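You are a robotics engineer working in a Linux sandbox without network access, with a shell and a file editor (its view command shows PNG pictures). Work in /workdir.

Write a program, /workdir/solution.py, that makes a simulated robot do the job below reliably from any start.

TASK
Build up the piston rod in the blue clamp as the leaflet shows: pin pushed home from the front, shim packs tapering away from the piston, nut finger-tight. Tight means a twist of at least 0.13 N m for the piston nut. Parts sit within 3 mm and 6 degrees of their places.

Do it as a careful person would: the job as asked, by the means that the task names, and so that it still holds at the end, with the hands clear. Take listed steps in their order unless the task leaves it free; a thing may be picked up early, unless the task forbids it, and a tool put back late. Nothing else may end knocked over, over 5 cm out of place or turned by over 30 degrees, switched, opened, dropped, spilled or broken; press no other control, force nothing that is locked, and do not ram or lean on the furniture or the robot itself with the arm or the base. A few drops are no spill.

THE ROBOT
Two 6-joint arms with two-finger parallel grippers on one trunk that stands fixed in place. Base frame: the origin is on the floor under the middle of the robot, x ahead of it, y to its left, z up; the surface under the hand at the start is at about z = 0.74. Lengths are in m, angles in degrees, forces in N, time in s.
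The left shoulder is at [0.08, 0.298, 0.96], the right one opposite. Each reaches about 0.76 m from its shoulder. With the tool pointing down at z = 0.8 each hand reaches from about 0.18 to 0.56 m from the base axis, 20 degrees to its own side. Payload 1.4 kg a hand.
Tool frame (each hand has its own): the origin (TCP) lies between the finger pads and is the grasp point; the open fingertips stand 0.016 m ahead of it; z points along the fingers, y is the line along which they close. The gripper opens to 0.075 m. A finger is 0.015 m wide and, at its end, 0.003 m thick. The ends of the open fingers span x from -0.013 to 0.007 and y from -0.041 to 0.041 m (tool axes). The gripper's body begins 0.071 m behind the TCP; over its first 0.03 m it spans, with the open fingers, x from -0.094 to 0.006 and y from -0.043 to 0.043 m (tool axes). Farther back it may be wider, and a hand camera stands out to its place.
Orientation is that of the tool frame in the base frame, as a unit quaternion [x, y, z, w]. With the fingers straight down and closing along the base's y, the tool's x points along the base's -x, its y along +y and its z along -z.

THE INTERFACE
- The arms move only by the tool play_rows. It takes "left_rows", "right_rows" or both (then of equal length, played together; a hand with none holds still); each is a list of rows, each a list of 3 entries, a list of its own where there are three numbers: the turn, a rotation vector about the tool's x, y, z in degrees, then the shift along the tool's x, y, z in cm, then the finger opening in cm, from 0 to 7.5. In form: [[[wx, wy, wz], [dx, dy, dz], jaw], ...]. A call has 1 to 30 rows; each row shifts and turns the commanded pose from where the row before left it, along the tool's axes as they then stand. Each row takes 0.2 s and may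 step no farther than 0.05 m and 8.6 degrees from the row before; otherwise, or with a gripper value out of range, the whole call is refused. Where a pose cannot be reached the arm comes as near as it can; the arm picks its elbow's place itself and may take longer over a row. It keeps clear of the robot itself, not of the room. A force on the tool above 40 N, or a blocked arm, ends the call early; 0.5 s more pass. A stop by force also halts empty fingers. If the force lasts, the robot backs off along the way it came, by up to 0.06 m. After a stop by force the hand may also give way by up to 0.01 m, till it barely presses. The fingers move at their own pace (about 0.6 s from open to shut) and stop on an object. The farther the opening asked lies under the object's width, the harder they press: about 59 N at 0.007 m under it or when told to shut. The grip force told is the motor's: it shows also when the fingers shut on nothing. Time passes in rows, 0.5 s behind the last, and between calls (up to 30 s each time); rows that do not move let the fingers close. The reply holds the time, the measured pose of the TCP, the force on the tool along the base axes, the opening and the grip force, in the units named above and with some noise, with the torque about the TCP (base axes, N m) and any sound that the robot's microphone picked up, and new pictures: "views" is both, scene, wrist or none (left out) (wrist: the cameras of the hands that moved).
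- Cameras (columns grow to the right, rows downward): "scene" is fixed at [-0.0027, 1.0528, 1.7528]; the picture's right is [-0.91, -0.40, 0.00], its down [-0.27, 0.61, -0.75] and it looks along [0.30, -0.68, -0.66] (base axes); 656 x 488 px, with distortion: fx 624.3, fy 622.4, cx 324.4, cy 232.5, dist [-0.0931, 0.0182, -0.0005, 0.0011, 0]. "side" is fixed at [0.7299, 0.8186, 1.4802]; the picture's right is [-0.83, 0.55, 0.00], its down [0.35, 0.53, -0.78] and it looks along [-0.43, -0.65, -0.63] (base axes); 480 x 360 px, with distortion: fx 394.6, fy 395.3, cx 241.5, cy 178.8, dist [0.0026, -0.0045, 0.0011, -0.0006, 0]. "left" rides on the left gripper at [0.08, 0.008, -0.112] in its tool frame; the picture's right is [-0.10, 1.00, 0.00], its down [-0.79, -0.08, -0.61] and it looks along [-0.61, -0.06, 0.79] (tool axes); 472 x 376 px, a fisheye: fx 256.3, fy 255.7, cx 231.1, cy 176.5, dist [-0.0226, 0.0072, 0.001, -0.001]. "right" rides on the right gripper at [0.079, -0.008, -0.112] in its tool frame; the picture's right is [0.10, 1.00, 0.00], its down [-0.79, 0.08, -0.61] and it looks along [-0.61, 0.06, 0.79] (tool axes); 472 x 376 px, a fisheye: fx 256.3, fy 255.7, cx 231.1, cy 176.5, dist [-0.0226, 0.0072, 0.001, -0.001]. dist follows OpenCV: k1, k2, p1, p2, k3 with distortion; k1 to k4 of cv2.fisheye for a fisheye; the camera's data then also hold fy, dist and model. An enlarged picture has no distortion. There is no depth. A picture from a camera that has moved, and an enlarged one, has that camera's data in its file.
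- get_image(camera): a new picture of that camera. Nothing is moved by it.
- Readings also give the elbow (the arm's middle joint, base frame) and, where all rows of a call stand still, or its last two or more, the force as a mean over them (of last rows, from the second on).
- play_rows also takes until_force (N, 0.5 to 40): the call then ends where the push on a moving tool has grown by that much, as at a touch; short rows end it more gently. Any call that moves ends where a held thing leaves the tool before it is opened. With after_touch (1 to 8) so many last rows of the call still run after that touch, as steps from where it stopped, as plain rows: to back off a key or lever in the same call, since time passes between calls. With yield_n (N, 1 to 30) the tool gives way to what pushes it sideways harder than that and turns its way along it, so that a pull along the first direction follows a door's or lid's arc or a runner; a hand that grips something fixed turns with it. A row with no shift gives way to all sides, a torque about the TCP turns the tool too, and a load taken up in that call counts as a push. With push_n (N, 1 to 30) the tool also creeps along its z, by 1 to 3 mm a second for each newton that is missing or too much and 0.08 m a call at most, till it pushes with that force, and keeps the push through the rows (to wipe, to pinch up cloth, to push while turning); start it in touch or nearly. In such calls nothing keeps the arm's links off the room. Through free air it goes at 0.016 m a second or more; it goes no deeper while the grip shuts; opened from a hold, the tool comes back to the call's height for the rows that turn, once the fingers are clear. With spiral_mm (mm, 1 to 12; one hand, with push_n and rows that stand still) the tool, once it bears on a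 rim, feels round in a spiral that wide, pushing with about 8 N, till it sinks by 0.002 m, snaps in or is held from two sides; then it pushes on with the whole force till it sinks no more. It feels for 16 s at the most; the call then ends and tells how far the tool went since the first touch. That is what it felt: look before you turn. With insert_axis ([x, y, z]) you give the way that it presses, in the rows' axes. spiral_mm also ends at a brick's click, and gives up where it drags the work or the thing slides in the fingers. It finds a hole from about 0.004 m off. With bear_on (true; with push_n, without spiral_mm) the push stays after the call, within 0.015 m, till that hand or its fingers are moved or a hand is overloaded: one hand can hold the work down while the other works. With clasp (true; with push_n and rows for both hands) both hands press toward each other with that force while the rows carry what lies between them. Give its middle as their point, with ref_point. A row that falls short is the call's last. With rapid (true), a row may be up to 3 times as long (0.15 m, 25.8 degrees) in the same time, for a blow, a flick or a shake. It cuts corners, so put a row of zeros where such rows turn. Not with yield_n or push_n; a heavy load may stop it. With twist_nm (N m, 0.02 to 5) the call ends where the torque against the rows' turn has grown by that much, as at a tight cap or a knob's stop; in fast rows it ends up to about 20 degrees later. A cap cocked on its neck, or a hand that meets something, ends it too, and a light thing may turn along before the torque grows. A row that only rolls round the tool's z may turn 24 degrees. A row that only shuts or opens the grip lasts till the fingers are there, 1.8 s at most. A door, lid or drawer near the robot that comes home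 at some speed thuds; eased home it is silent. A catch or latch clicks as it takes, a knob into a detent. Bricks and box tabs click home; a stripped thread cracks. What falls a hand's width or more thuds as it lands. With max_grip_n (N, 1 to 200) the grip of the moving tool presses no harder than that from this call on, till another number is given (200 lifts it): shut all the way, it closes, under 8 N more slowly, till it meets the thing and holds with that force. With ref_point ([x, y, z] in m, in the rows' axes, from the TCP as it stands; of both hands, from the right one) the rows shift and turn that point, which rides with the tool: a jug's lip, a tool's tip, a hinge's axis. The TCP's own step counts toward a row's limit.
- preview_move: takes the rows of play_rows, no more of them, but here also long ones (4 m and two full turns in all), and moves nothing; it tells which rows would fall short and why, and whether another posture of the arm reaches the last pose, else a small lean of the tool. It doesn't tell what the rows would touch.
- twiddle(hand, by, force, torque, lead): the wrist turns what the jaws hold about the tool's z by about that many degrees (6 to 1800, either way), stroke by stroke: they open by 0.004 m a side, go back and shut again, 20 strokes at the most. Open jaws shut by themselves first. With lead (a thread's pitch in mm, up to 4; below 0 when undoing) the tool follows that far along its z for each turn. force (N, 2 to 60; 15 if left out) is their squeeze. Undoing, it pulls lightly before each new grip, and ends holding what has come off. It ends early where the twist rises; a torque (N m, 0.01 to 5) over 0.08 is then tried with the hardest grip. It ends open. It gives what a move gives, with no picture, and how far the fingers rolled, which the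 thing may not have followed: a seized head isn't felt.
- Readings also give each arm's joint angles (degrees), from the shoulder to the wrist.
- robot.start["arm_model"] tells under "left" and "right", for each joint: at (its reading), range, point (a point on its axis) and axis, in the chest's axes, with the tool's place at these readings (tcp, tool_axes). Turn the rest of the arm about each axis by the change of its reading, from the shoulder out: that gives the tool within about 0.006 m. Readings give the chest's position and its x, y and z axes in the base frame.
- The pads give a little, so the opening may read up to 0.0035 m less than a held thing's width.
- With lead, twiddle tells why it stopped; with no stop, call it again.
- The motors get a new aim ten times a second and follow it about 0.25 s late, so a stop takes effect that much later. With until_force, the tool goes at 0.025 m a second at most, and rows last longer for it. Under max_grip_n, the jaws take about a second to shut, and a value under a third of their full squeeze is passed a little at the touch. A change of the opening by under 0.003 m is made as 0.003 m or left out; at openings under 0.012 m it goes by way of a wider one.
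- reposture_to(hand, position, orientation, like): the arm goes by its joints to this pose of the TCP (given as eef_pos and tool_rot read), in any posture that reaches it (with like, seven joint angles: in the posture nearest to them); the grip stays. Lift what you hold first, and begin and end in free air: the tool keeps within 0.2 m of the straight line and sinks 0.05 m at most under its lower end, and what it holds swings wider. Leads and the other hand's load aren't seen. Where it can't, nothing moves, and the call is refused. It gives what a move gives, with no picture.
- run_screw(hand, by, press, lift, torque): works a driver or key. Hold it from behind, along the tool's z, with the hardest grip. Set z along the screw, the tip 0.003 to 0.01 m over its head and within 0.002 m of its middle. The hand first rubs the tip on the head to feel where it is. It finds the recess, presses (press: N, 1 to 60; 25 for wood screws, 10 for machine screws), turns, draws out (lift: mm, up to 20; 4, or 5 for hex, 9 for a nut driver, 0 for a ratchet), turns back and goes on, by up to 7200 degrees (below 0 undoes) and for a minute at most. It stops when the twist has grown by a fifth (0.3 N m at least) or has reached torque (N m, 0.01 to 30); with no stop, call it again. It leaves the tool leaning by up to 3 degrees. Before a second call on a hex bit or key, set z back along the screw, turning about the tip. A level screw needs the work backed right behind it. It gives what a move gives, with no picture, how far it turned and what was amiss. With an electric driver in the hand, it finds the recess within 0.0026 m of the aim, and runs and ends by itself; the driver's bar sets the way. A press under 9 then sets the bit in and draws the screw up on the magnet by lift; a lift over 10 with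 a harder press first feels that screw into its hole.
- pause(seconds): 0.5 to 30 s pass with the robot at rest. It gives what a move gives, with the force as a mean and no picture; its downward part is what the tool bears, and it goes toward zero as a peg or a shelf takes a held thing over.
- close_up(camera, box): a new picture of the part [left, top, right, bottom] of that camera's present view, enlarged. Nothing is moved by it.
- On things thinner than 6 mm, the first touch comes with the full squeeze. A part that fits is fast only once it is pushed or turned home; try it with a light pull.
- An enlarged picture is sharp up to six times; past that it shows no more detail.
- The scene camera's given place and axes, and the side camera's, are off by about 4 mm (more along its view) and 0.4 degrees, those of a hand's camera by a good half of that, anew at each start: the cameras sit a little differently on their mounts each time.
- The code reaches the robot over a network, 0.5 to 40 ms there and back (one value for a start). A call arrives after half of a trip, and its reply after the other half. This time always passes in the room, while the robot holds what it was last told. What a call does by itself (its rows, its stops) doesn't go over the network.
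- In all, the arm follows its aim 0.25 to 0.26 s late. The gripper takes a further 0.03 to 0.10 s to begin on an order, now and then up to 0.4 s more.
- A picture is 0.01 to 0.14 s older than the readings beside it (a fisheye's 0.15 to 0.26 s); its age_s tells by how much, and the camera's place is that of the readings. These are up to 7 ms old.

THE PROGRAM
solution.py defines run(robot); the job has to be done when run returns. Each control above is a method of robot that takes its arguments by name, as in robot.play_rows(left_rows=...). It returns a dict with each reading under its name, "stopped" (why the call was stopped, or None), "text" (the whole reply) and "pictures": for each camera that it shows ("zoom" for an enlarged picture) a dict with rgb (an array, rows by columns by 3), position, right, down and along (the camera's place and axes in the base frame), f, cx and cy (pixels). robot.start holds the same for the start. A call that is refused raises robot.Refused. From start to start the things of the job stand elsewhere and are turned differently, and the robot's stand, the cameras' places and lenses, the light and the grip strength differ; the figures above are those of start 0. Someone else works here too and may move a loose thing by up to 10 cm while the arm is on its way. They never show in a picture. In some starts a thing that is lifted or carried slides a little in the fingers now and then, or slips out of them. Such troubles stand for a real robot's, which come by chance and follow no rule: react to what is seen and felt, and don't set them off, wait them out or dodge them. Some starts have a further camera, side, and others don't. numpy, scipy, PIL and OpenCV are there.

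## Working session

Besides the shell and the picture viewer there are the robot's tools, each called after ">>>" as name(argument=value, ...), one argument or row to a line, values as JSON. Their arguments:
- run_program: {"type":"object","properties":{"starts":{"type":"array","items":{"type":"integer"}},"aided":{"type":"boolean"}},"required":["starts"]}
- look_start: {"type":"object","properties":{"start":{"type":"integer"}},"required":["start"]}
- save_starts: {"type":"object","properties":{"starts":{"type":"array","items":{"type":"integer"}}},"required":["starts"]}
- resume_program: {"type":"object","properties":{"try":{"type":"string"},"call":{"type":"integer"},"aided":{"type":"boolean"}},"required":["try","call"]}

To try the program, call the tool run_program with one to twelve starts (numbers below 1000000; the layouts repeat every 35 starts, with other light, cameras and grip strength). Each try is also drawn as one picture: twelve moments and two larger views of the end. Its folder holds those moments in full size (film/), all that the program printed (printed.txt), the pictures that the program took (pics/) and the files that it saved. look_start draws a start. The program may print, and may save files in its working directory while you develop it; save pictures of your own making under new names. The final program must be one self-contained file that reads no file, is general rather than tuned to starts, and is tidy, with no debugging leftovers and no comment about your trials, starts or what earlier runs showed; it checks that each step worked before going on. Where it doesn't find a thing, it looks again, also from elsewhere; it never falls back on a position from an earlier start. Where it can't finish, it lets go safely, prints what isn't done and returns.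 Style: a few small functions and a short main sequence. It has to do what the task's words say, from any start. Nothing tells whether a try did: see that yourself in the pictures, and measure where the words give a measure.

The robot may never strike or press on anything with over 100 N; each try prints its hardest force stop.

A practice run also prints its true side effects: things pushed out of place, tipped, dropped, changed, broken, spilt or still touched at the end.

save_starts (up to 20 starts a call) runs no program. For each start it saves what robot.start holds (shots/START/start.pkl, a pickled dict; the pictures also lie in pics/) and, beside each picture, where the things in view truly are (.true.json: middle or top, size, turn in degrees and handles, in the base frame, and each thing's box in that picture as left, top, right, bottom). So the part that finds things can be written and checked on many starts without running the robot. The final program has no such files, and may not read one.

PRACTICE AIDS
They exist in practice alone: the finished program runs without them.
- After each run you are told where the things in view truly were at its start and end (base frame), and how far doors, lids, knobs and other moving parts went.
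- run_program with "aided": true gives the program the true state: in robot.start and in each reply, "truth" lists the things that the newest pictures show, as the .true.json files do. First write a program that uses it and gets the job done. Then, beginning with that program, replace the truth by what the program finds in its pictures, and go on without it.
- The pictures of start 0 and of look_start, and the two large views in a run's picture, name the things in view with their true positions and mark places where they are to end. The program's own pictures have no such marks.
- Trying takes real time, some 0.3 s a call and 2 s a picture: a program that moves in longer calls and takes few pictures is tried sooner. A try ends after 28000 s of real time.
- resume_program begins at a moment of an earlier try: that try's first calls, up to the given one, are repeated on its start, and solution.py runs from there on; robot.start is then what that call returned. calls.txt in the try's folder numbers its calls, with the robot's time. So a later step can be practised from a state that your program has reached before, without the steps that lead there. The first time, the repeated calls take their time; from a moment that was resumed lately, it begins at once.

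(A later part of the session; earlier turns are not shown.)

View /workdir/runs/003_start0/film.png

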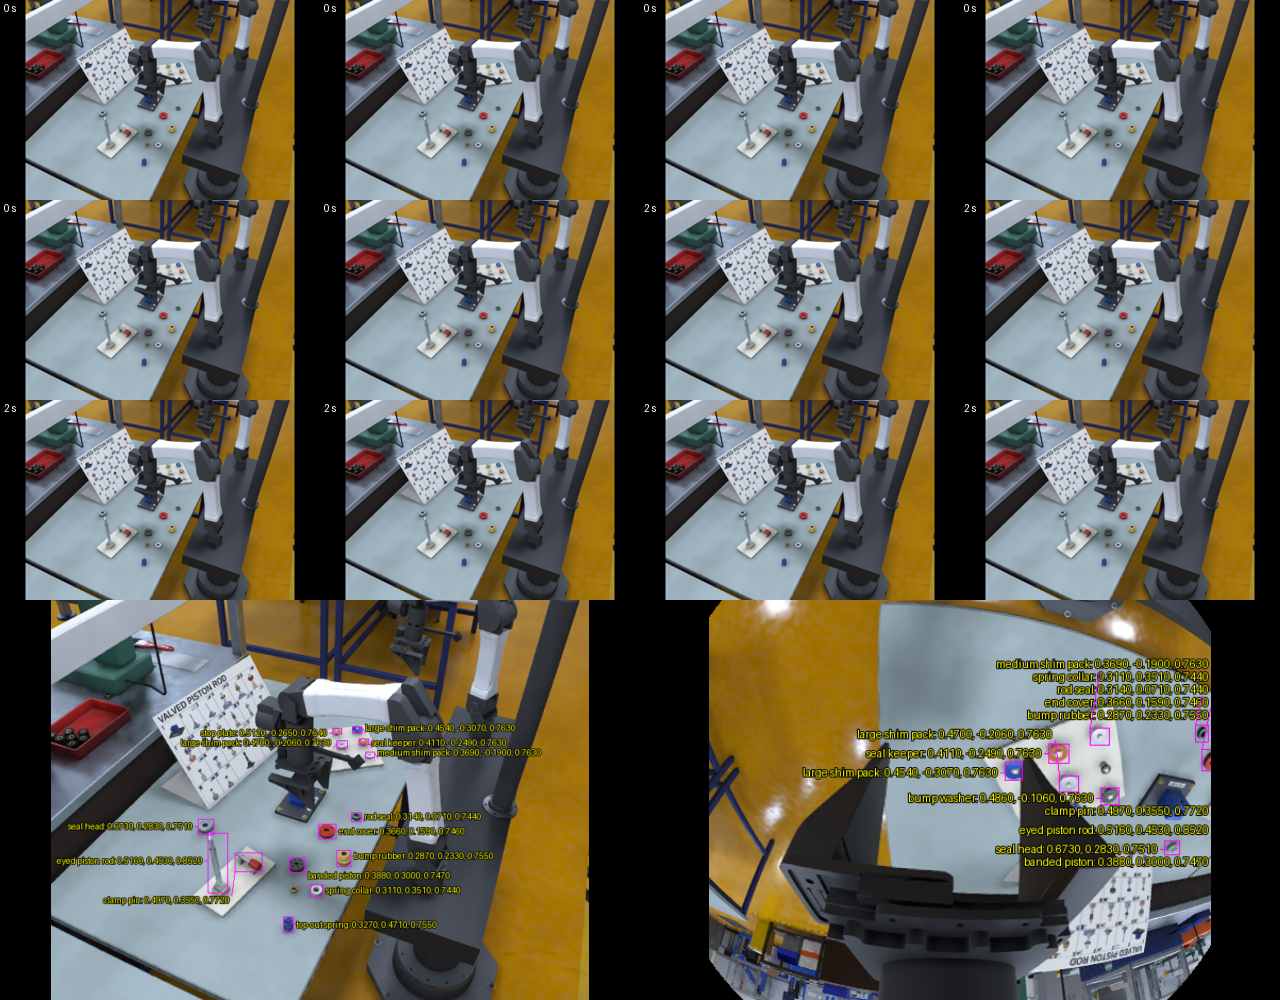

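View /workdir/runs/003_start0/leaf.png

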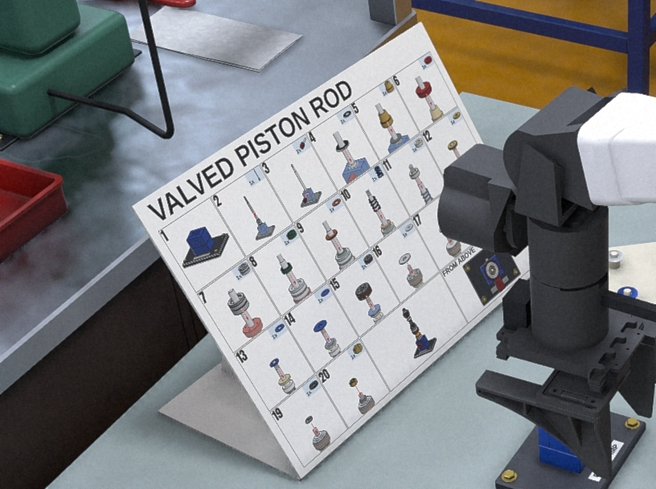

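```bash
cd /workdir; mkdir -p dev tmp; cat > dev/mont.py <<'E'
import sys
from PIL import Image, ImageDraw
def mont(files,out,cols=2,scale=1.0,label=True):
    ims=[Image.open(f).convert('RGB') if isinstance(f,str) else Image.fromarray(f) for f in files]
    if scale!=1: ims=[i.resize((int(i.width*scale),int(i.height*scale)),Image.LANCZOS) for i in ims]
    w=max(i.width for i in ims);h=max(i.height for i in ims)
    rows=(len(ims)+cols-1)//cols
    M=Image.new('RGB',(w*cols,h*rows))
    for k,i in enumerate(ims):
        M.paste(i,((k%cols)*w,(k//cols)*h))
        if label and isinstance(files[k],str): ImageDraw.Draw(M).text(((k%cols)*w+2,(k//cols)*h+2),'/'.join(files[k].split('/')[-3:])[-34:],fill=(255,0,255))
    M.save(out)
if __name__=='__main__':
    mont(sys.argv[4:],sys.argv[1],int(sys.argv[2]),float(sys.argv[3]))
E
cd runs/003_start0; python3 ../../dev/mont.py ../../tmp/a.png 2 1 leaf1.png leaf2.png leaf3.png leaf4.png;  python3 ../../dev/mont.py ../../tmp/b.png 2 1.3 clamp.png rod.png board.png parts.png
```

```text
(no output)
```

View /workdir/tmp/a.png

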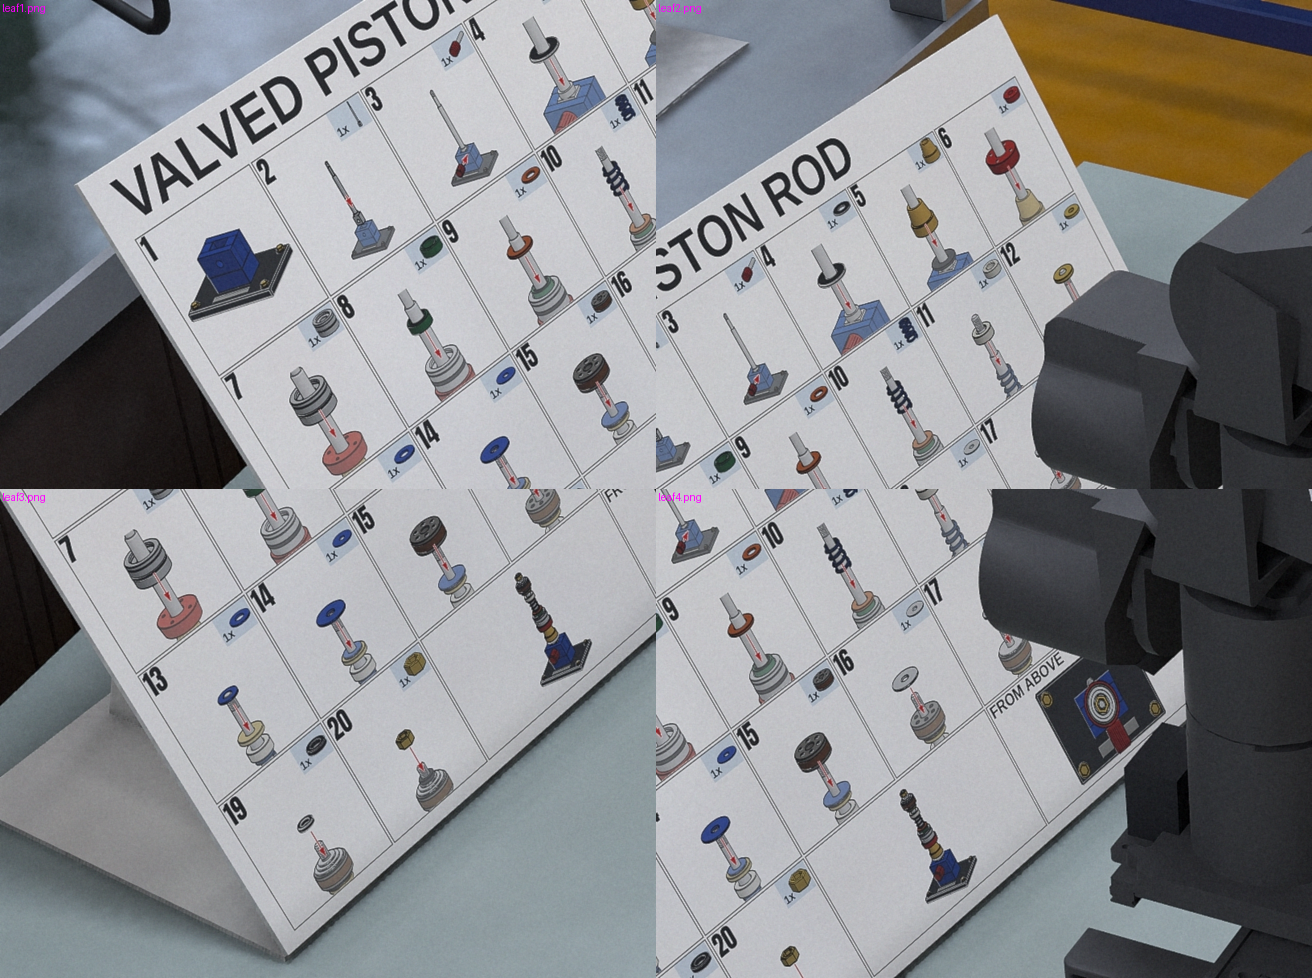

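View /workdir/tmp/b.png

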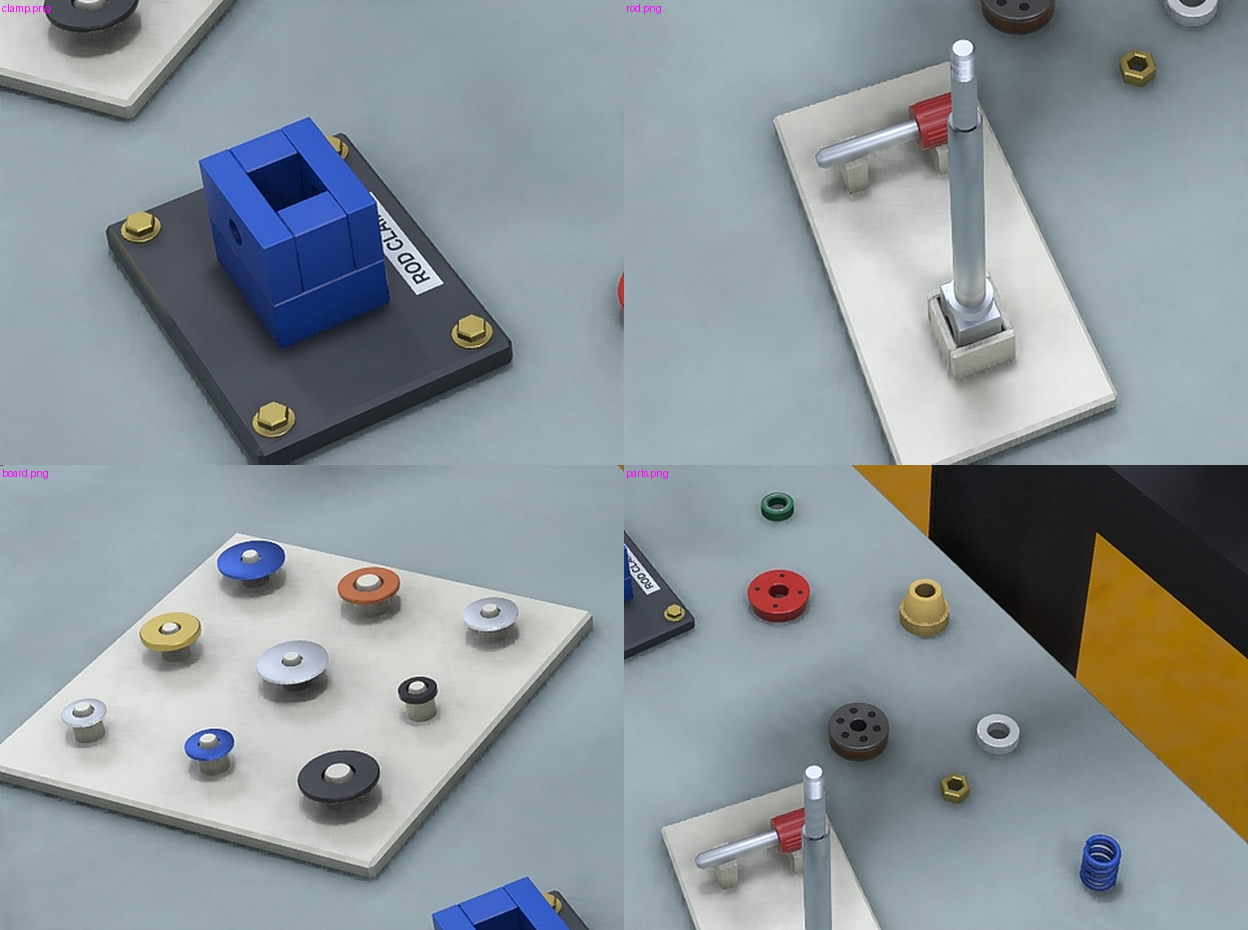

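```bash
cd /workdir; python3 dev/mont.py tmp/a.png 3 0.8 $(for i in 1 2 3 4 5 6 7 8 9; do echo shots/$i/pics/000_scene.png; done)
cat > dev/truth.py <<'E'
import json,glob,pickle
def truth(s):
    T={}
    for f in glob.glob(f'/workdir/shots/{s}/pics/*.true.json'):
        for t in json.load(open(f))['things']: T[(t['name'],tuple(t['centre']))]=t
    return list(T.values())
def start(s): return pickle.load(open(f'/workdir/shots/{s}/start.pkl','rb'))
E
cd dev; python3 -c "
from truth import *
import numpy as np, collections
np.set_printoptions(precision=3,suppress=True,linewidth=200)
A=collections.defaultdict(list)
for s in range(37):
    d=start(s)
    print(s,d['left_eef_pos'],d['right_eef_pos'],d['chest position'],[(k,p['position'],p['rgb'].shape[:2],p['f']) for k,p in d['pictures'].items() if k!='right'])
    for t in truth(s): A[t['name']].append(t['centre']+[t['yaw'],t['tilt']]+t['size'])
for k,v in A.items():
    v=np.array(v);print(k,len(v),v.min(0),v.max(0))
"
```

```text
0 [0.3425, 0.2651, 0.981] [0.2933, -0.4121, 0.9805] [-0.0, 0.0, 0.96] [('scene', array([-0.003,  1.053,  1.753]), (488, 656), 624.3), ('left', array([0.263, 0.272, 1.093]), (376, 472), 256.3), ('side', array([0.73 , 0.819, 1.48 ]), (360, 480), 394.6)]
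1 [0.2714, 0.0341, 0.9816] [0.3176, -0.2342, 0.981] [0.0002, 0.0, 0.96] [('scene', array([ 0.96 , -0.406,  1.432]), (488, 656), 550.5), ('left', array([0.192, 0.043, 1.093]), (376, 472), 256.3), ('side', array([0.193, 0.761, 1.432]), (360, 480), 348.4)]
2 [0.2497, 0.4772, 1.016] [0.272, -0.4464, 0.9784] [0.0001, 0.0001, 0.96] [('scene', array([ 0.57 , -0.75 ,  1.478]), (488, 656), 530.0), ('left', array([0.17 , 0.483, 1.128]), (376, 472), 256.3), ('side', array([0.203, 0.161, 1.921]), (360, 480), 380.9)]
3 [0.2508, 0.4758, 0.9799] [0.2741, -0.4512, 0.9796] [-0.0001, 0.0001, 0.9599] [('scene', array([0.503, 0.602, 1.669]), (488, 656), 555.8), ('left', array([0.172, 0.482, 1.092]), (376, 472), 256.3), ('side', array([ 0.13 , -0.498,  1.669]), (360, 480), 306.8)]
4 [0.2701, 0.0446, 0.9813] [0.332, -0.2136, 0.9811] [0.0001, -0.0, 0.9598] [('scene', array([0.642, 0.625, 1.419]), (488, 656), 572.2), ('left', array([0.189, 0.052, 1.093]), (376, 472), 256.3), ('side', array([0.018, 0.758, 1.107]), (360, 480), 432.4)]
5 [0.3157, 0.1063, 0.9812] [0.297, -0.1524, 0.9809] [-0.0, -0.0, 0.9599] [('scene', array([ 0.233, -0.744,  1.423]), (488, 656), 591.4), ('left', array([0.237, 0.115, 1.094]), (376, 472), 256.3), ('side', array([ 0.69 , -0.412,  1.696]), (360, 480), 379.1)]
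6 [0.3098, 0.127, 0.981] [0.3298, -0.2168, 0.981] [0.0001, 0.0001, 0.96] [('scene', array([ 0.83 , -0.204,  1.626]), (488, 656), 556.0), ('left', array([0.23 , 0.134, 1.093]), (376, 472), 256.3), ('side', array([0.064, 0.834, 1.375]), (360, 480), 425.9)]
7 [0.2462, 0.4805, 0.9789] [0.3092, -0.123, 0.9804] [-0.0, 0.0001, 0.9601] [('scene', array([ 0.966, -0.286,  1.462]), (488, 656), 522.2), ('left', array([0.166, 0.486, 1.091]), (376, 472), 256.3), ('side', array([ 0.19 , -0.679,  1.383]), (360, 480), 414.1)]
8 [0.2622, 0.0803, 0.9811] [0.2249, -0.5018, 0.9799] [0.0, -0.0001, 0.9599] [('scene', array([0.844, 0.575, 1.557]), (488, 656), 567.7), ('left', array([0.183, 0.088, 1.093]), (376, 472), 256.3), ('side', array([-0.087,  0.796,  1.11 ]), (360, 480), 410.9)]
9 [0.2669, 0.0588, 0.9813] [0.3365, -0.2064, 0.9809] [0.0001, 0.0001, 0.9601] [('scene', array([ 0.879, -0.347,  1.587]), (488, 656), 482.7), ('left', array([0.187, 0.066, 1.093]), (376, 472), 256.3), ('side', array([-0.08 ,  0.827,  1.231]), (360, 480), 456.3)]
10 [0.2607, 0.4672, 0.9796] [0.2635, -0.461, 0.9794] [0.0, -0.0001, 0.9601] [('scene', array([ 0.144, -0.446,  1.713]), (488, 656), 494.6), ('left', array([0.182, 0.473, 1.092]), (376, 472), 256.3), ('side', array([0.181, 0.486, 1.713]), (360, 480), 428.3)]
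11 [0.2938, 0.4133, 0.9775] [0.3331, -0.2107, 0.981] [0.0, 0.0001, 0.9601] [('scene', array([0.977, 0.331, 1.593]), (488, 656), 551.1), ('left', array([0.214, 0.42 , 1.09 ]), (376, 472), 256.3), ('side', array([ 0.019, -0.858,  1.762]), (360, 480), 478.9)]
12 [0.2615, 0.0763, 0.9815] [0.3145, -0.2384, 0.9811] [0.0, 0.0001, 0.9599] [('scene', array([ 0.86 , -0.335,  1.57 ]), (488, 656), 480.4), ('left', array([0.182, 0.085, 1.094]), (376, 472), 256.3), ('side', array([0.128, 0.794, 1.163]), (360, 480), 434.6)]
13 [0.3126, 0.1157, 0.9812] [0.259, -0.4656, 0.9799] [-0.0, -0.0, 0.96] [('scene', array([ 0.941, -0.013,  1.748]), (488, 656), 613.3), ('left', array([0.232, 0.123, 1.093]), (376, 472), 256.3), ('side', array([ 0.096, -0.449,  1.748]), (360, 480), 347.9)]
14 [0.2563, 0.4657, 1.029] [0.2649, -0.4556, 1.0258] [0.0002, 0.0, 0.9601] [('scene', array([ 0.506, -0.731,  1.557]), (488, 656), 546.8), ('left', array([0.176, 0.471, 1.141]), (376, 472), 256.3), ('side', array([0.175, 0.244, 1.849]), (360, 480), 399.8)]
15 [0.2997, 0.1502, 0.9812] [0.319, -0.1008, 0.981] [-0.0, -0.0001, 0.9601] [('scene', array([0.792, 0.694, 1.531]), (488, 656), 610.2), ('left', array([0.219, 0.158, 1.093]), (376, 472), 256.3), ('side', array([0.198, 0.991, 1.27 ]), (360, 480), 384.1)]
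16 [0.287, 0.1696, 1.0079] [0.2829, -0.4295, 0.9785] [-0.0001, -0.0001, 0.9601] [('scene', array([ 1.108, -0.289,  1.561]), (488, 656), 506.7), ('left', array([0.208, 0.177, 1.121]), (376, 472), 256.3), ('side', array([0.249, 0.722, 1.664]), (360, 480), 332.3)]
17 [0.3396, 0.2003, 0.9809] [0.2879, -0.4236, 0.9785] [-0.0001, -0.0, 0.9601] [('scene', array([ 0.83 , -0.539,  1.599]), (488, 656), 561.6), ('left', array([0.261, 0.209, 1.093]), (376, 472), 256.3), ('side', array([0.201, 1.045, 1.834]), (360, 480), 467.7)]
18 [0.3118, 0.2421, 1.005] [0.2657, -0.0613, 1.0059] [0.0001, -0.0, 0.96] [('scene', array([0.051, 0.772, 1.469]), (488, 656), 576.6), ('left', array([0.232, 0.25 , 1.117]), (376, 472), 256.3), ('side', array([0.958, 0.339, 1.54 ]), (360, 480), 412.7)]
19 [0.2616, 0.2946, 0.9808] [0.2726, 0.0065, 0.9806] [-0.0, -0.0001, 0.9601] [('scene', array([-0.005,  0.943,  1.387]), (488, 656), 595.8), ('left', array([0.183, 0.302, 1.093]), (376, 472), 256.3), ('side', array([ 0.584, -0.614,  1.387]), (360, 480), 363.7)]
20 [0.3146, 0.238, 0.981] [0.2692, -0.0411, 0.9811] [-0.0001, 0.0002, 0.9601] [('scene', array([0.848, 0.028, 1.637]), (488, 656), 525.4), ('left', array([0.235, 0.246, 1.093]), (376, 472), 256.3), ('side', array([0.002, 0.442, 2.091]), (360, 480), 478.9)]
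21 [0.2681, 0.4591, 0.9792] [0.2575, -0.4699, 0.982] [0.0001, -0.0001, 0.9601] [('scene', array([ 0.778, -0.774,  1.449]), (488, 656), 524.1), ('left', array([0.188, 0.465, 1.091]), (376, 472), 256.3), ('side', array([0.156, 0.264, 2.187]), (360, 480), 478.9)]
22 [0.2724, -0.0066, 0.9817] [0.3174, -0.3343, 0.981] [0.0001, 0.0001, 0.96] [('scene', array([0.795, 0.468, 1.562]), (488, 656), 540.6), ('left', array([0.193, 0.002, 1.094]), (376, 472), 256.3), ('side', array([-0.599,  0.827,  2.063]), (360, 480), 478.9)]
23 [0.2299, 0.4937, 1.0037] [0.2621, -0.0779, 0.9802] [0.0001, 0.0, 0.9599] [('scene', array([ 0.71 , -0.355,  1.676]), (488, 656), 457.8), ('left', array([0.151, 0.5  , 1.116]), (376, 472), 256.3), ('side', array([-0.076, -0.659,  1.944]), (360, 480), 426.2)]
24 [0.2712, 0.0366, 0.9818] [0.2229, -0.5047, 0.9801] [0.0, 0.0001, 0.9602] [('scene', array([0.838, 0.655, 1.459]), (488, 656), 522.8), ('left', array([0.191, 0.045, 1.094]), (376, 472), 256.3), ('side', array([ 0.28 , -0.823,  1.46 ]), (360, 480), 385.6)]
25 [0.3403, 0.1986, 0.9807] [0.2707, -0.4475, 0.9785] [-0.0, 0.0001, 0.9601] [('scene', array([ 1.103, -0.114,  1.631]), (488, 656), 620.0), ('left', array([0.262, 0.207, 1.093]), (376, 472), 256.3), ('side', array([0.018, 0.76 , 1.604]), (360, 480), 419.0)]
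26 [0.2887, 0.1671, 1.0324] [0.2675, -0.4577, 1.0059] [-0.0, -0.0, 0.96] [('scene', array([0.262, 0.871, 1.445]), (488, 656), 500.0), ('left', array([0.21 , 0.175, 1.145]), (376, 472), 256.3), ('side', array([ 0.806, -0.685,  1.438]), (360, 480), 434.3)]
27 [0.248, 0.4788, 0.9802] [0.3187, -0.1011, 0.9808] [0.0001, 0.0001, 0.9599] [('scene', array([0.523, 0.828, 1.53 ]), (488, 656), 527.1), ('left', array([0.168, 0.485, 1.093]), (376, 472), 256.3), ('side', array([ 0.218, -0.711,  1.443]), (360, 480), 382.0)]
28 [0.259, 0.0851, 1.0243] [0.2596, -0.4622, 1.0216] [0.0, -0.0, 0.9599] [('scene', array([ 0.325, -0.617,  1.642]), (488, 656), 484.5), ('left', array([0.18 , 0.094, 1.137]), (376, 472), 256.3), ('side', array([0.715, 0.643, 1.482]), (360, 480), 374.0)]
29 [0.3105, 0.2451, 1.0181] [0.3043, -0.3891, 0.9768] [-0.0001, -0.0001, 0.9599] [('scene', array([0.013, 0.897, 1.432]), (488, 656), 520.5), ('left', array([0.231, 0.253, 1.131]), (376, 472), 256.3), ('side', array([ 0.789, -0.693,  1.432]), (360, 480), 452.7)]
30 [0.2206, 0.5055, 0.9805] [0.2912, -0.4128, 0.9782] [-0.0, -0.0, 0.96] [('scene', array([ 1.052, -0.312,  1.597]), (488, 656), 536.5), ('left', array([0.142, 0.512, 1.093]), (376, 472), 256.3), ('side', array([0.223, 0.811, 1.597]), (360, 480), 381.8)]
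31 [0.2731, 0.018, 0.9816] [0.3353, -0.2664, 0.981] [0.0, -0.0, 0.96] [('scene', array([ 1.07 , -0.157,  1.517]), (488, 656), 557.0), ('left', array([0.193, 0.025, 1.094]), (376, 472), 256.3), ('side', array([0.255, 0.762, 1.517]), (360, 480), 367.2)]
32 [0.2586, 0.0846, 1.0287] [0.3074, -0.1279, 0.9811] [0.0001, 0.0002, 0.96] [('scene', array([ 0.878, -0.149,  1.647]), (488, 656), 571.8), ('left', array([0.179, 0.094, 1.141]), (376, 472), 256.3), ('side', array([ 0.055, -0.792,  1.171]), (360, 480), 444.9)]
33 [0.2637, 0.0747, 1.0203] [0.3371, -0.2056, 0.9806] [0.0001, -0.0001, 0.9599] [('scene', array([0.185, 0.766, 1.365]), (488, 656), 503.4), ('left', array([0.184, 0.082, 1.132]), (376, 472), 256.3), ('side', array([ 0.606, -0.729,  1.365]), (360, 480), 346.8)]
34 [0.3022, 0.253, 0.981] [0.3076, -0.3748, 0.9798] [-0.0001, -0.0001, 0.96] [('scene', array([1.022, 0.01 , 1.7  ]), (488, 656), 562.4), ('left', array([0.223, 0.261, 1.094]), (376, 472), 256.3), ('side', array([ 0.07 , -0.441,  1.7  ]), (360, 480), 335.6)]
35 [0.3241, 0.2268, 0.9809] [0.2935, -0.4122, 0.9801] [0.0001, -0.0001, 0.9601] [('scene', array([ 0.89 , -0.637,  1.481]), (488, 656), 571.4), ('left', array([0.244, 0.234, 1.093]), (376, 472), 256.3), ('side', array([0.117, 1.15 , 1.672]), (360, 480), 478.9)]
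36 [0.2646, 0.0671, 0.9815] [0.3254, -0.2737, 0.9812] [-0.0, -0.0002, 0.9598] [('scene', array([0.542, 0.74 , 1.441]), (488, 656), 488.7), ('left', array([0.185, 0.075, 1.094]), (376, 472), 256.3), ('side', array([0.175, 1.426, 1.791]), (360, 480), 478.9)]
eyed piston rod 37 [   0.401    0.19     0.852 -127.       0.       0.024    0.02     0.204] [  0.647   0.485   0.852 -57.      0.      0.024   0.02    0.204]
clamp pin 37 [   0.392    0.091    0.772 -127.       0.       0.022    0.078    0.022] [  0.636   0.388   0.772 -57.      0.      0.022   0.078   0.022]
bump washer 37 [   0.341   -0.314    0.763 -127.       0.       0.038    0.038    0.003] [  0.646   0.007   0.763 -52.      0.      0.038   0.038   0.003]
bump rubber 37 [   0.211   -0.094    0.755 -166.       0.       0.036    0.036    0.03 ] [  0.671   0.615   0.755 168.      0.      0.036   0.036   0.03 ]
end cover 37 [   0.243   -0.169    0.746 -179.       0.       0.046    0.046    0.012] [  0.688   0.561   0.746 179.      0.      0.046   0.046   0.012]
seal head 37 [   0.207   -0.08     0.751 -180.       0.       0.04     0.04     0.022] [  0.695   0.566   0.751 176.      0.      0.04    0.04    0.022]
rod seal 37 [   0.196   -0.15     0.744 -173.       0.       0.026    0.026    0.009] [  0.614   0.517   0.744 172.      0.      0.026   0.026   0.009]
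seal keeper 37 [   0.269   -0.334    0.763 -127.       0.       0.032    0.032    0.003] [  0.486  -0.079   0.763 -52.      0.      0.032   0.032   0.003]
top-out spring 37 [   0.223   -0.147    0.755 -180.       0.       0.023    0.023    0.03 ] [  0.747   0.487   0.755 135.      0.      0.023   0.023   0.03 ]
spring collar 37 [   0.197    0.056    0.744 -173.       0.       0.028    0.028    0.009] [  0.785   0.564   0.744 179.      0.      0.028   0.028   0.009]
stop plate 37 [   0.323   -0.419    0.764 -127.       0.       0.03     0.03     0.004] [  0.535  -0.145   0.764 -52.      0.      0.03    0.03    0.004]
small shim pack 37 [   0.385   -0.38     0.763 -127.       0.       0.023    0.023    0.002] [  0.621  -0.064   0.763 -52.      0.      0.023   0.023   0.002]
large shim pack 74 [   0.253   -0.405    0.763 -127.       0.       0.035    0.035    0.002] [  0.554  -0.074   0.763 -52.      0.      0.035   0.035   0.002]
banded piston 37 [   0.216    0.108    0.747 -170.       0.       0.04     0.04     0.014] [  0.477   0.365   0.747 176.      0.      0.04    0.04    0.014]
medium shim pack 37 [   0.227   -0.263    0.763 -127.       0.       0.028    0.028    0.002] [  0.512  -0.009   0.763 -52.      0.      0.028   0.028   0.002]
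```

View /workdir/tmp/a.png

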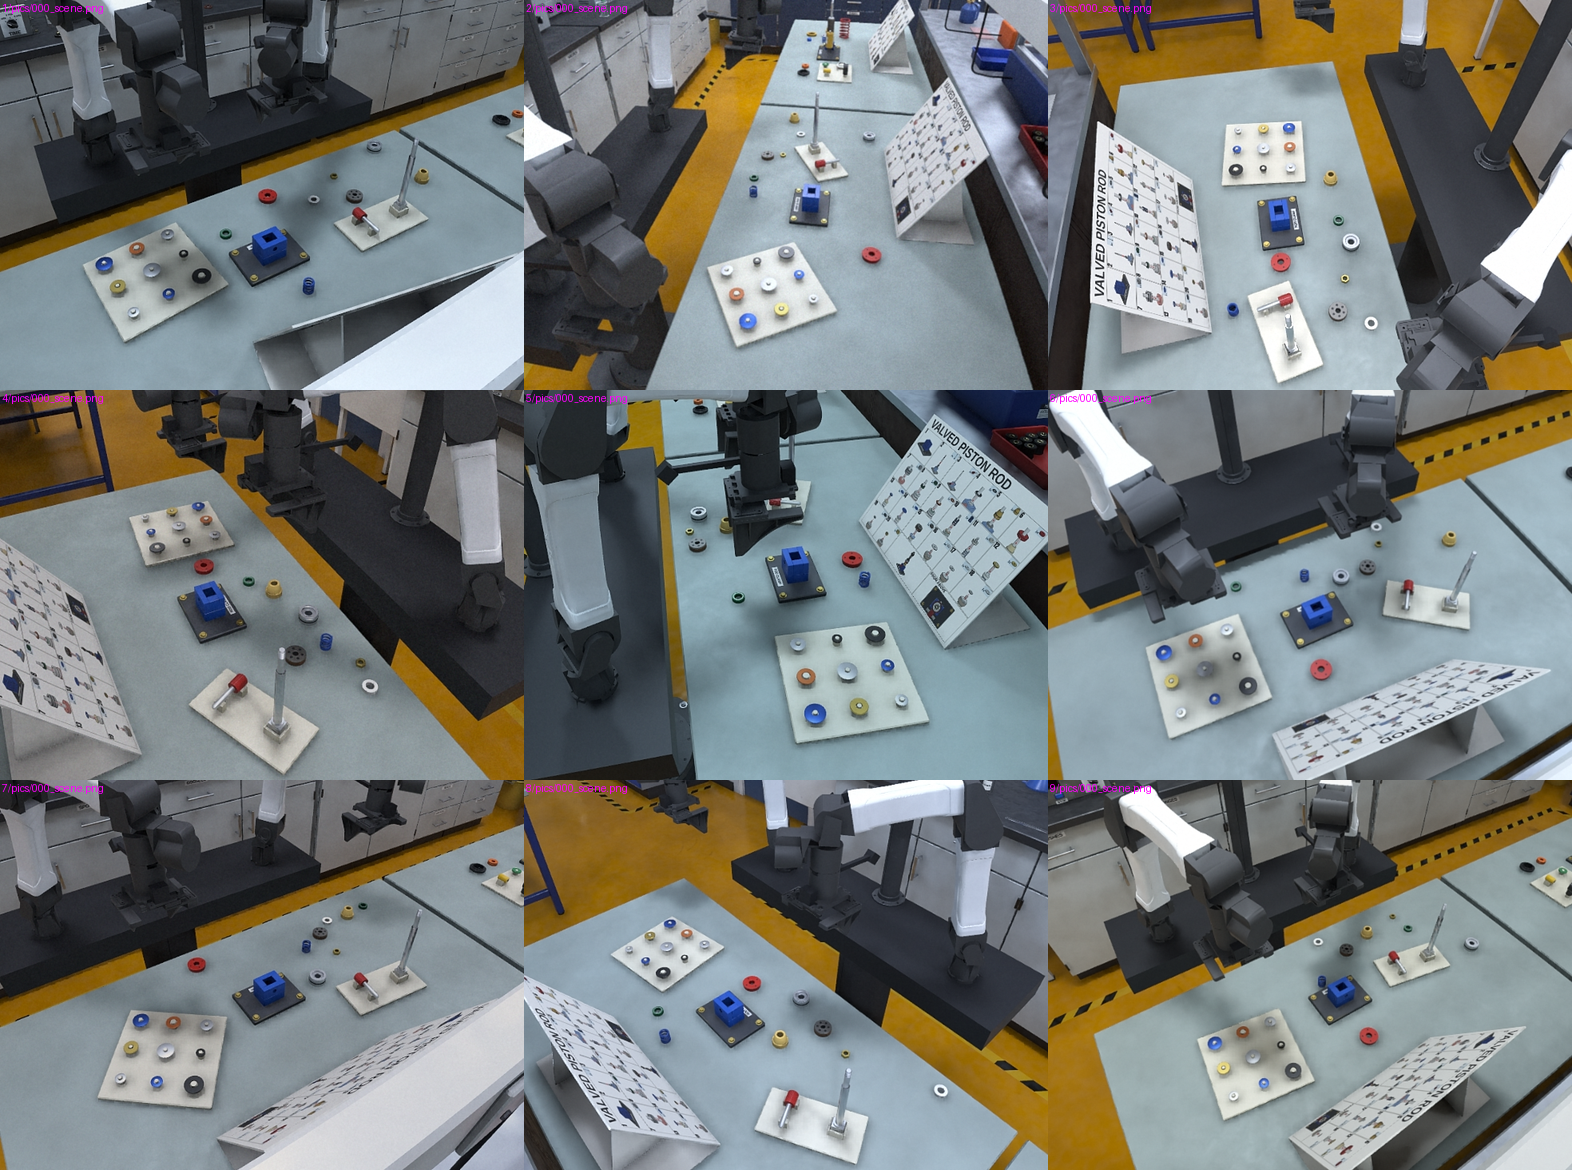

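```bash
cd /workdir
cd dev; cat > lay.py <<'E'
from truth import *
import numpy as np, cv2
np.set_printoptions(precision=3,suppress=True,linewidth=200)
def proj(p,X):
    R=np.array([p['right'],p['down'],p['along']]);c=(X-p['position'])@R.T
    x,y=c[...,0]/c[...,2],c[...,1]/c[...,2];k=p['dist'];r2=x*x+y*y
    s=1+k[0]*r2+k[1]*r2*r2
    return np.stack([p['f']*(x*s+2*k[2]*x*y+k[3]*(r2+2*x*x))+p['cx'],p['fy']*(y*s+k[2]*(r2+2*y*y)+2*k[3]*x*y)+p['cy']],-1)
out={}
for s in range(37):
    d=start(s);T=truth(s)
    xs=np.arange(0.15,0.8,0.002);ys=np.arange(-0.3,0.3,0.002)
    G=np.stack([*np.meshgrid(xs,ys,indexing='ij'),np.full((len(xs),len(ys)),0.775)],-1)
    p=d['pictures']['scene'];uv=proj(p,G).astype(np.float32)
    im=cv2.remap(p['rgb'],uv[...,0],uv[...,1],1).astype(float)
    m=((im[...,2]>1.8*im[...,0])&(im[...,2]>1.4*im[...,1])&(im[...,2]>40)).astype(np.uint8)
    n,l,st,c=cv2.connectedComponentsWithStats(m);k=1+np.argmax(st[1:,4])
    C=np.array([xs[0]+c[k][1]*.002,ys[0]+c[k][0]*.002]);out[s]=C.tolist()
    dl=lambda q:np.hypot(q[0]-.06,q[1]-.3);dr=lambda q:np.hypot(q[0]-.06,q[1]+.3)
    rod=[t for t in T if 'rod' in t['name'] and 'eyed' in t['name']][0]
    far=[(t['name'],t['centre'][:2],round(min(dl(t['centre']),dr(t['centre'])),2)) for t in T if min(dl(t['centre']),dr(t['centre']))>0.56]
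    print(s,C,'dl %.3f dr %.3f'%(dl(C),dr(C)),rod['centre'][:2],rod['yaw'],[(a[-9:],b,float(c)) for a,b,c in far])
json.dump(out,open('clamps.json','w'))
E
python3 lay.py
```

```text
0 [0.48  0.109] dl 0.461 dr 0.586 [0.516, 0.453] -101.0 [('seal head', [0.673, 0.283], 0.61)]
1 [ 0.423 -0.063] dl 0.514 dr 0.434 [0.471, 0.256] -91.0 []
2 [0.522 0.113] dl 0.499 dr 0.620 [0.518, 0.403] -63.0 [('end cover', [0.688, -0.028], 0.68), ('seal head', [0.695, 0.521], 0.67)]
3 [0.478 0.034] dl 0.495 dr 0.535 [0.494, 0.343] -77.0 []
4 [ 0.432 -0.029] dl 0.496 dr 0.461 [0.438, 0.285] -64.0 []
5 [ 0.438 -0.017] dl 0.493 dr 0.472 [0.505, 0.316] -113.0 [('end cover', [0.568, 0.003], 0.59)]
6 [0.385 0.032] dl 0.422 dr 0.464 [0.487, 0.321] -127.0 []
7 [0.425 0.085] dl 0.424 dr 0.531 [0.55, 0.376] -95.0 []
8 [ 0.487 -0.028] dl 0.538 dr 0.506 [0.496, 0.342] -61.0 [('ut spring', [0.627, -0.065], 0.61)]
9 [0.435 0.032] dl 0.461 dr 0.501 [0.447, 0.324] -100.0 [('end cover', [0.56, 0.025], 0.57)]
10 [0.575 0.029] dl 0.582 dr 0.611 [0.592, 0.362] -91.0 []
11 [ 0.463 -0.019] dl 0.514 dr 0.491 [0.573, 0.205] -79.0 [('clamp pin', [0.592, 0.107], 0.57)]
12 [ 0.433 -0.021] dl 0.492 dr 0.466 [0.429, 0.311] -66.0 []
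13 [0.428 0.08 ] dl 0.429 dr 0.529 [0.427, 0.345] -57.0 [('end cover', [0.593, 0.037], 0.59)]
14 [0.533 0.012] dl 0.554 dr 0.567 [0.597, 0.36] -87.0 [('mp rubber', [0.592, 0.492], 0.57), ('rod seal', [0.614, 0.173], 0.57), ('ut spring', [0.747, 0.213], 0.69)]
15 [0.379 0.088] dl 0.383 dr 0.502 [0.43, 0.397] -94.0 []
16 [0.53  0.082] dl 0.518 dr 0.605 [0.544, 0.411] -107.0 [('mp washer', [0.646, -0.168], 0.6), ('mp rubber', [0.671, 0.067], 0.65), ('ng collar', [0.785, 0.348], 0.73), ('shim pack', [0.621, -0.235], 0.56)]
17 [0.474 0.127] dl 0.448 dr 0.595 [0.588, 0.451] -88.0 []
18 [0.43  0.016] dl 0.466 dr 0.487 [0.474, 0.362] -83.0 []
19 [0.378 0.126] dl 0.362 dr 0.532 [0.496, 0.446] -94.0 []
20 [0.373 0.077] dl 0.385 dr 0.490 [0.496, 0.377] -86.0 []
21 [ 0.51  -0.012] dl 0.548 dr 0.535 [0.647, 0.311] -97.0 [('iston rod', [0.647, 0.311], 0.59), ('clamp pin', [0.636, 0.212], 0.58), ('end cover', [0.645, 0.078], 0.63)]
22 [ 0.431 -0.078] dl 0.530 dr 0.433 [0.401, 0.19] -96.0 []
23 [0.438 0.03 ] dl 0.464 dr 0.502 [0.49, 0.364] -118.0 []
24 [ 0.492 -0.022] dl 0.539 dr 0.513 [0.56, 0.272] -74.0 [('seal head', [0.589, 0.021], 0.6)]
25 [0.482 0.134] dl 0.453 dr 0.606 [0.551, 0.404] -76.0 [('end cover', [0.626, 0.018], 0.63)]
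26 [0.477 0.066] dl 0.479 dr 0.555 [0.572, 0.405] -100.0 [('rod seal', [0.587, 0.033], 0.59), ('ut spring', [0.628, 0.015], 0.64)]
27 [0.483 0.035] dl 0.499 dr 0.539 [0.585, 0.377] -106.0 []
28 [0.486 0.032] dl 0.503 dr 0.540 [0.545, 0.37] -106.0 []
29 [0.535 0.132] dl 0.504 dr 0.642 [0.594, 0.456] -98.0 [('mp washer', [0.555, 0.007], 0.58)]
30 [0.516 0.129] dl 0.487 dr 0.626 [0.59, 0.45] -90.0 [('ng collar', [0.63, 0.542], 0.62)]
31 [ 0.422 -0.016] dl 0.481 dr 0.460 [0.497, 0.303] -73.0 []
32 [0.425 0.034] dl 0.452 dr 0.495 [0.438, 0.318] -69.0 []
33 [ 0.472 -0.029] dl 0.528 dr 0.493 [0.523, 0.347] -89.0 [('mp rubber', [0.594, -0.011], 0.61), ('ut spring', [0.625, -0.106], 0.6)]
34 [0.476 0.129] dl 0.450 dr 0.598 [0.561, 0.485] -105.0 [('mp washer', [0.597, -0.041], 0.6)]
35 [0.487 0.105] dl 0.470 dr 0.589 [0.516, 0.453] -101.0 [('seal head', [0.673, 0.283], 0.61)]
36 [ 0.437 -0.069] dl 0.528 dr 0.442 [0.471, 0.256] -91.0 []
```

```bash
cd /workdir/dev; cat > kin.py <<'E'
import numpy as np
from scipy.spatial.transform import Rotation as Rot
UP=np.array([0,0,1.])
def rot(axis,deg): return Rot.from_rotvec(np.radians(deg)*np.asarray(axis,float)).as_matrix()
def attitude(h,t,bank=0):
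    """h: azimuth of the tool's x; t: tilt, fingers toward h (camera on top) when positive"""
    return rot(UP,h)@rot([1,0,0],bank)@rot([0,1,0],-t)@np.diag([1.,-1,-1])
def ik(side,p,R):
    base=np.array([.06,.3*side,.96])
    w=p-R[:,2]*.1663-R[:,0]*.044-base
    az=np.arctan2(w[1],w[0]);Q=rot(UP,-np.degrees(az));w=Q@w;r=Q@R
    z=r[:,2];beta=np.arcsin(z[1]);al=np.arctan2(z[0],-z[2])
    x0=np.array([-np.cos(al),0,-np.sin(al)]);y0=np.cross(z,x0)
    roll=np.arctan2(r[:,0]@y0,r[:,0]@x0)
    u,v=w[0]-.02-.074*np.sin(al),w[2]+.074*np.cos(al)
    d=np.hypot(u,v);a,b=.264,.2522
    inner=np.arccos(np.clip((a*a+b*b-d*d)/(2*a*b),-1,1))
    el=np.arctan2(v,u)+np.arccos(np.clip((a*a+d*d-b*b)/(2*a*d),-1,1))
    fore=el-(np.pi-inner)
    j5=np.degrees(fore)+90-13.77-np.degrees(al)
    return np.array([np.degrees(az),90-np.degrees(el),193.77-np.degrees(inner),j5,np.degrees(beta),np.degrees(roll)]),d
def ok(side,p,R,dm=.505,m=4):
    q,d=ik(side,np.array(p,float),R)
    return d<dm and abs(q[3])<88-m and abs(q[4])<88-m and abs(q[5])<118-m and q[2]<170 and -85<q[1]<115
if __name__=='__main__':
    from truth import *
    np.set_printoptions(precision=2,suppress=True,linewidth=200)
    d=start(0)
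    for s,n in((1,'left'),(-1,'right')):print(ik(s,np.array(d[n+'_eef_pos']),Rot.from_quat(d[n+'_tool_rot']).as_matrix()),d[n+'_joint angles'])
    for z in(.755,.87,.99):
      for bank in (0,10,20):
        print('z',z,'bank',bank)
        for t in(-90,-60,-50,-40,-30,-20,0,20,30,40,50,60,70,80):
            if bank and t<30: continue
            F=[(r,h) for r in np.arange(.1,.8,.005) for h in range(-180,180,3) if ok(1,[.06+r,.3,z],attitude(h,t,bank))]
            print('  ',t,'min %.3f h %d'%min(F),'max %.3f h %d'%max(F),end=';')
        print()
E
python3 kin.py
```

```text
(array([-6.22, 12.31, 90.69, 77.02,  0.23, -6.22]), np.float64(0.40426061527504037)) [6.2, 12.3, 0.0, 90.7, 77.0, 90.2, 6.3]
(array([-21.79,   5.48,  98.71,  75.39,  -0.45, -21.57]), np.float64(0.38084651725559315)) [-21.8, 5.5, 0.0, 98.6, 75.5, 90.5, -21.5]
z 0.755 bank 0
   -90 min 0.485 h -117 max 0.735 h 177;   -60 min 0.145 h -135 max 0.705 h 177;   -50 min 0.130 h -123 max 0.680 h 177;   -40 min 0.110 h -111 max 0.645 h 177;   -30 min 0.105 h -96 max 0.605 h 177;   -20 min 0.110 h -81 max 0.560 h 177;   0 min 0.100 h -180 max 0.540 h 66;   20 min 0.100 h -180 max 0.575 h 60;   30 min 0.100 h -180 max 0.585 h 60;   40 min 0.100 h -180 max 0.595 h 60;   50 min 0.100 h -180 max 0.600 h 60;   60 min 0.100 h -180 max 0.595 h 63;   70 min 0.100 h -180 max 0.580 h 66;   80 min 0.100 h -180 max 0.560 h 69;
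z 0.755 bank 10
   30 min 0.100 h -180 max 0.620 h -60;   40 min 0.100 h -180 max 0.625 h -60;   50 min 0.100 h -180 max 0.625 h -60;   60 min 0.100 h -180 max 0.610 h -63;   70 min 0.100 h -180 max 0.590 h -66;   80 min 0.100 h -180 max 0.565 h -69;
z 0.755 bank 20
   30 min 0.100 h -180 max 0.650 h -60;   40 min 0.100 h -180 max 0.650 h -60;   50 min 0.100 h -180 max 0.645 h -60;   60 min 0.100 h -180 max 0.625 h -63;   70 min 0.100 h -180 max 0.600 h -63;   80 min 0.100 h -180 max 0.575 h -69;
z 0.87 bank 0
   -90 min 0.415 h -120 max 0.760 h 177;   -60 min 0.120 h -165 max 0.705 h 177;   -50 min 0.100 h -162 max 0.670 h 177;   -40 min 0.100 h -168 max 0.630 h 177;   -30 min 0.100 h -180 max 0.585 h 177;   -20 min 0.100 h -180 max 0.540 h 177;   0 min 0.100 h -180 max 0.520 h 63;   20 min 0.100 h -180 max 0.560 h 60;   30 min 0.100 h -180 max 0.575 h 60;   40 min 0.100 h -180 max 0.590 h 60;   50 min 0.100 h -180 max 0.605 h 60;   60 min 0.100 h -180 max 0.600 h 63;   70 min 0.100 h -159 max 0.595 h 66;   80 min 0.100 h -126 max 0.585 h 69;
z 0.87 bank 10
   30 min 0.100 h -180 max 0.610 h -60;   40 min 0.100 h -180 max 0.620 h -60;   50 min 0.100 h -180 max 0.630 h -60;   60 min 0.100 h -180 max 0.620 h -63;   70 min 0.100 h -159 max 0.610 h -66;   80 min 0.100 h -123 max 0.595 h -69;
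z 0.87 bank 20
   30 min 0.100 h -180 max 0.640 h -60;   40 min 0.100 h -180 max 0.650 h -60;   50 min 0.100 h -180 max 0.650 h -60;   60 min 0.100 h -180 max 0.640 h -63;   70 min 0.100 h -153 max 0.620 h -66;   80 min 0.100 h -123 max 0.600 h -69;
z 0.99 bank 0
   -90 min 0.255 h -138 max 0.755 h 177;   -60 min 0.125 h -177 max 0.670 h 177;   -50 min 0.100 h -180 max 0.630 h 177;   -40 min 0.100 h -180 max 0.580 h 177;   -30 min 0.100 h -180 max 0.530 h 177;   -20 min 0.100 h -180 max 0.485 h 177;   0 min 0.110 h -180 max 0.405 h 63;   20 min 0.150 h -57 max 0.505 h 60;   30 min 0.150 h -33 max 0.540 h 57;   40 min 0.155 h -15 max 0.550 h 60;   50 min 0.160 h -48 max 0.575 h 60;   60 min 0.165 h -51 max 0.580 h 63;   70 min 0.160 h -36 max 0.580 h 66;   80 min 0.155 h -33 max 0.580 h 69;
z 0.99 bank 10
   30 min 0.140 h -21 max 0.565 h -60;   40 min 0.150 h -66 max 0.585 h -60;   50 min 0.155 h -60 max 0.600 h -60;   60 min 0.160 h -57 max 0.600 h -63;   70 min 0.160 h -48 max 0.595 h -66;   80 min 0.150 h -30 max 0.590 h -69;
z 0.99 bank 20
   30 min 0.135 h -81 max 0.605 h -60;   40 min 0.145 h -78 max 0.615 h -57;   50 min 0.150 h -66 max 0.625 h -60;   60 min 0.155 h -60 max 0.620 h -63;   70 min 0.155 h -48 max 0.610 h -66;   80 min 0.150 h -30 max 0.600 h -69;
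```

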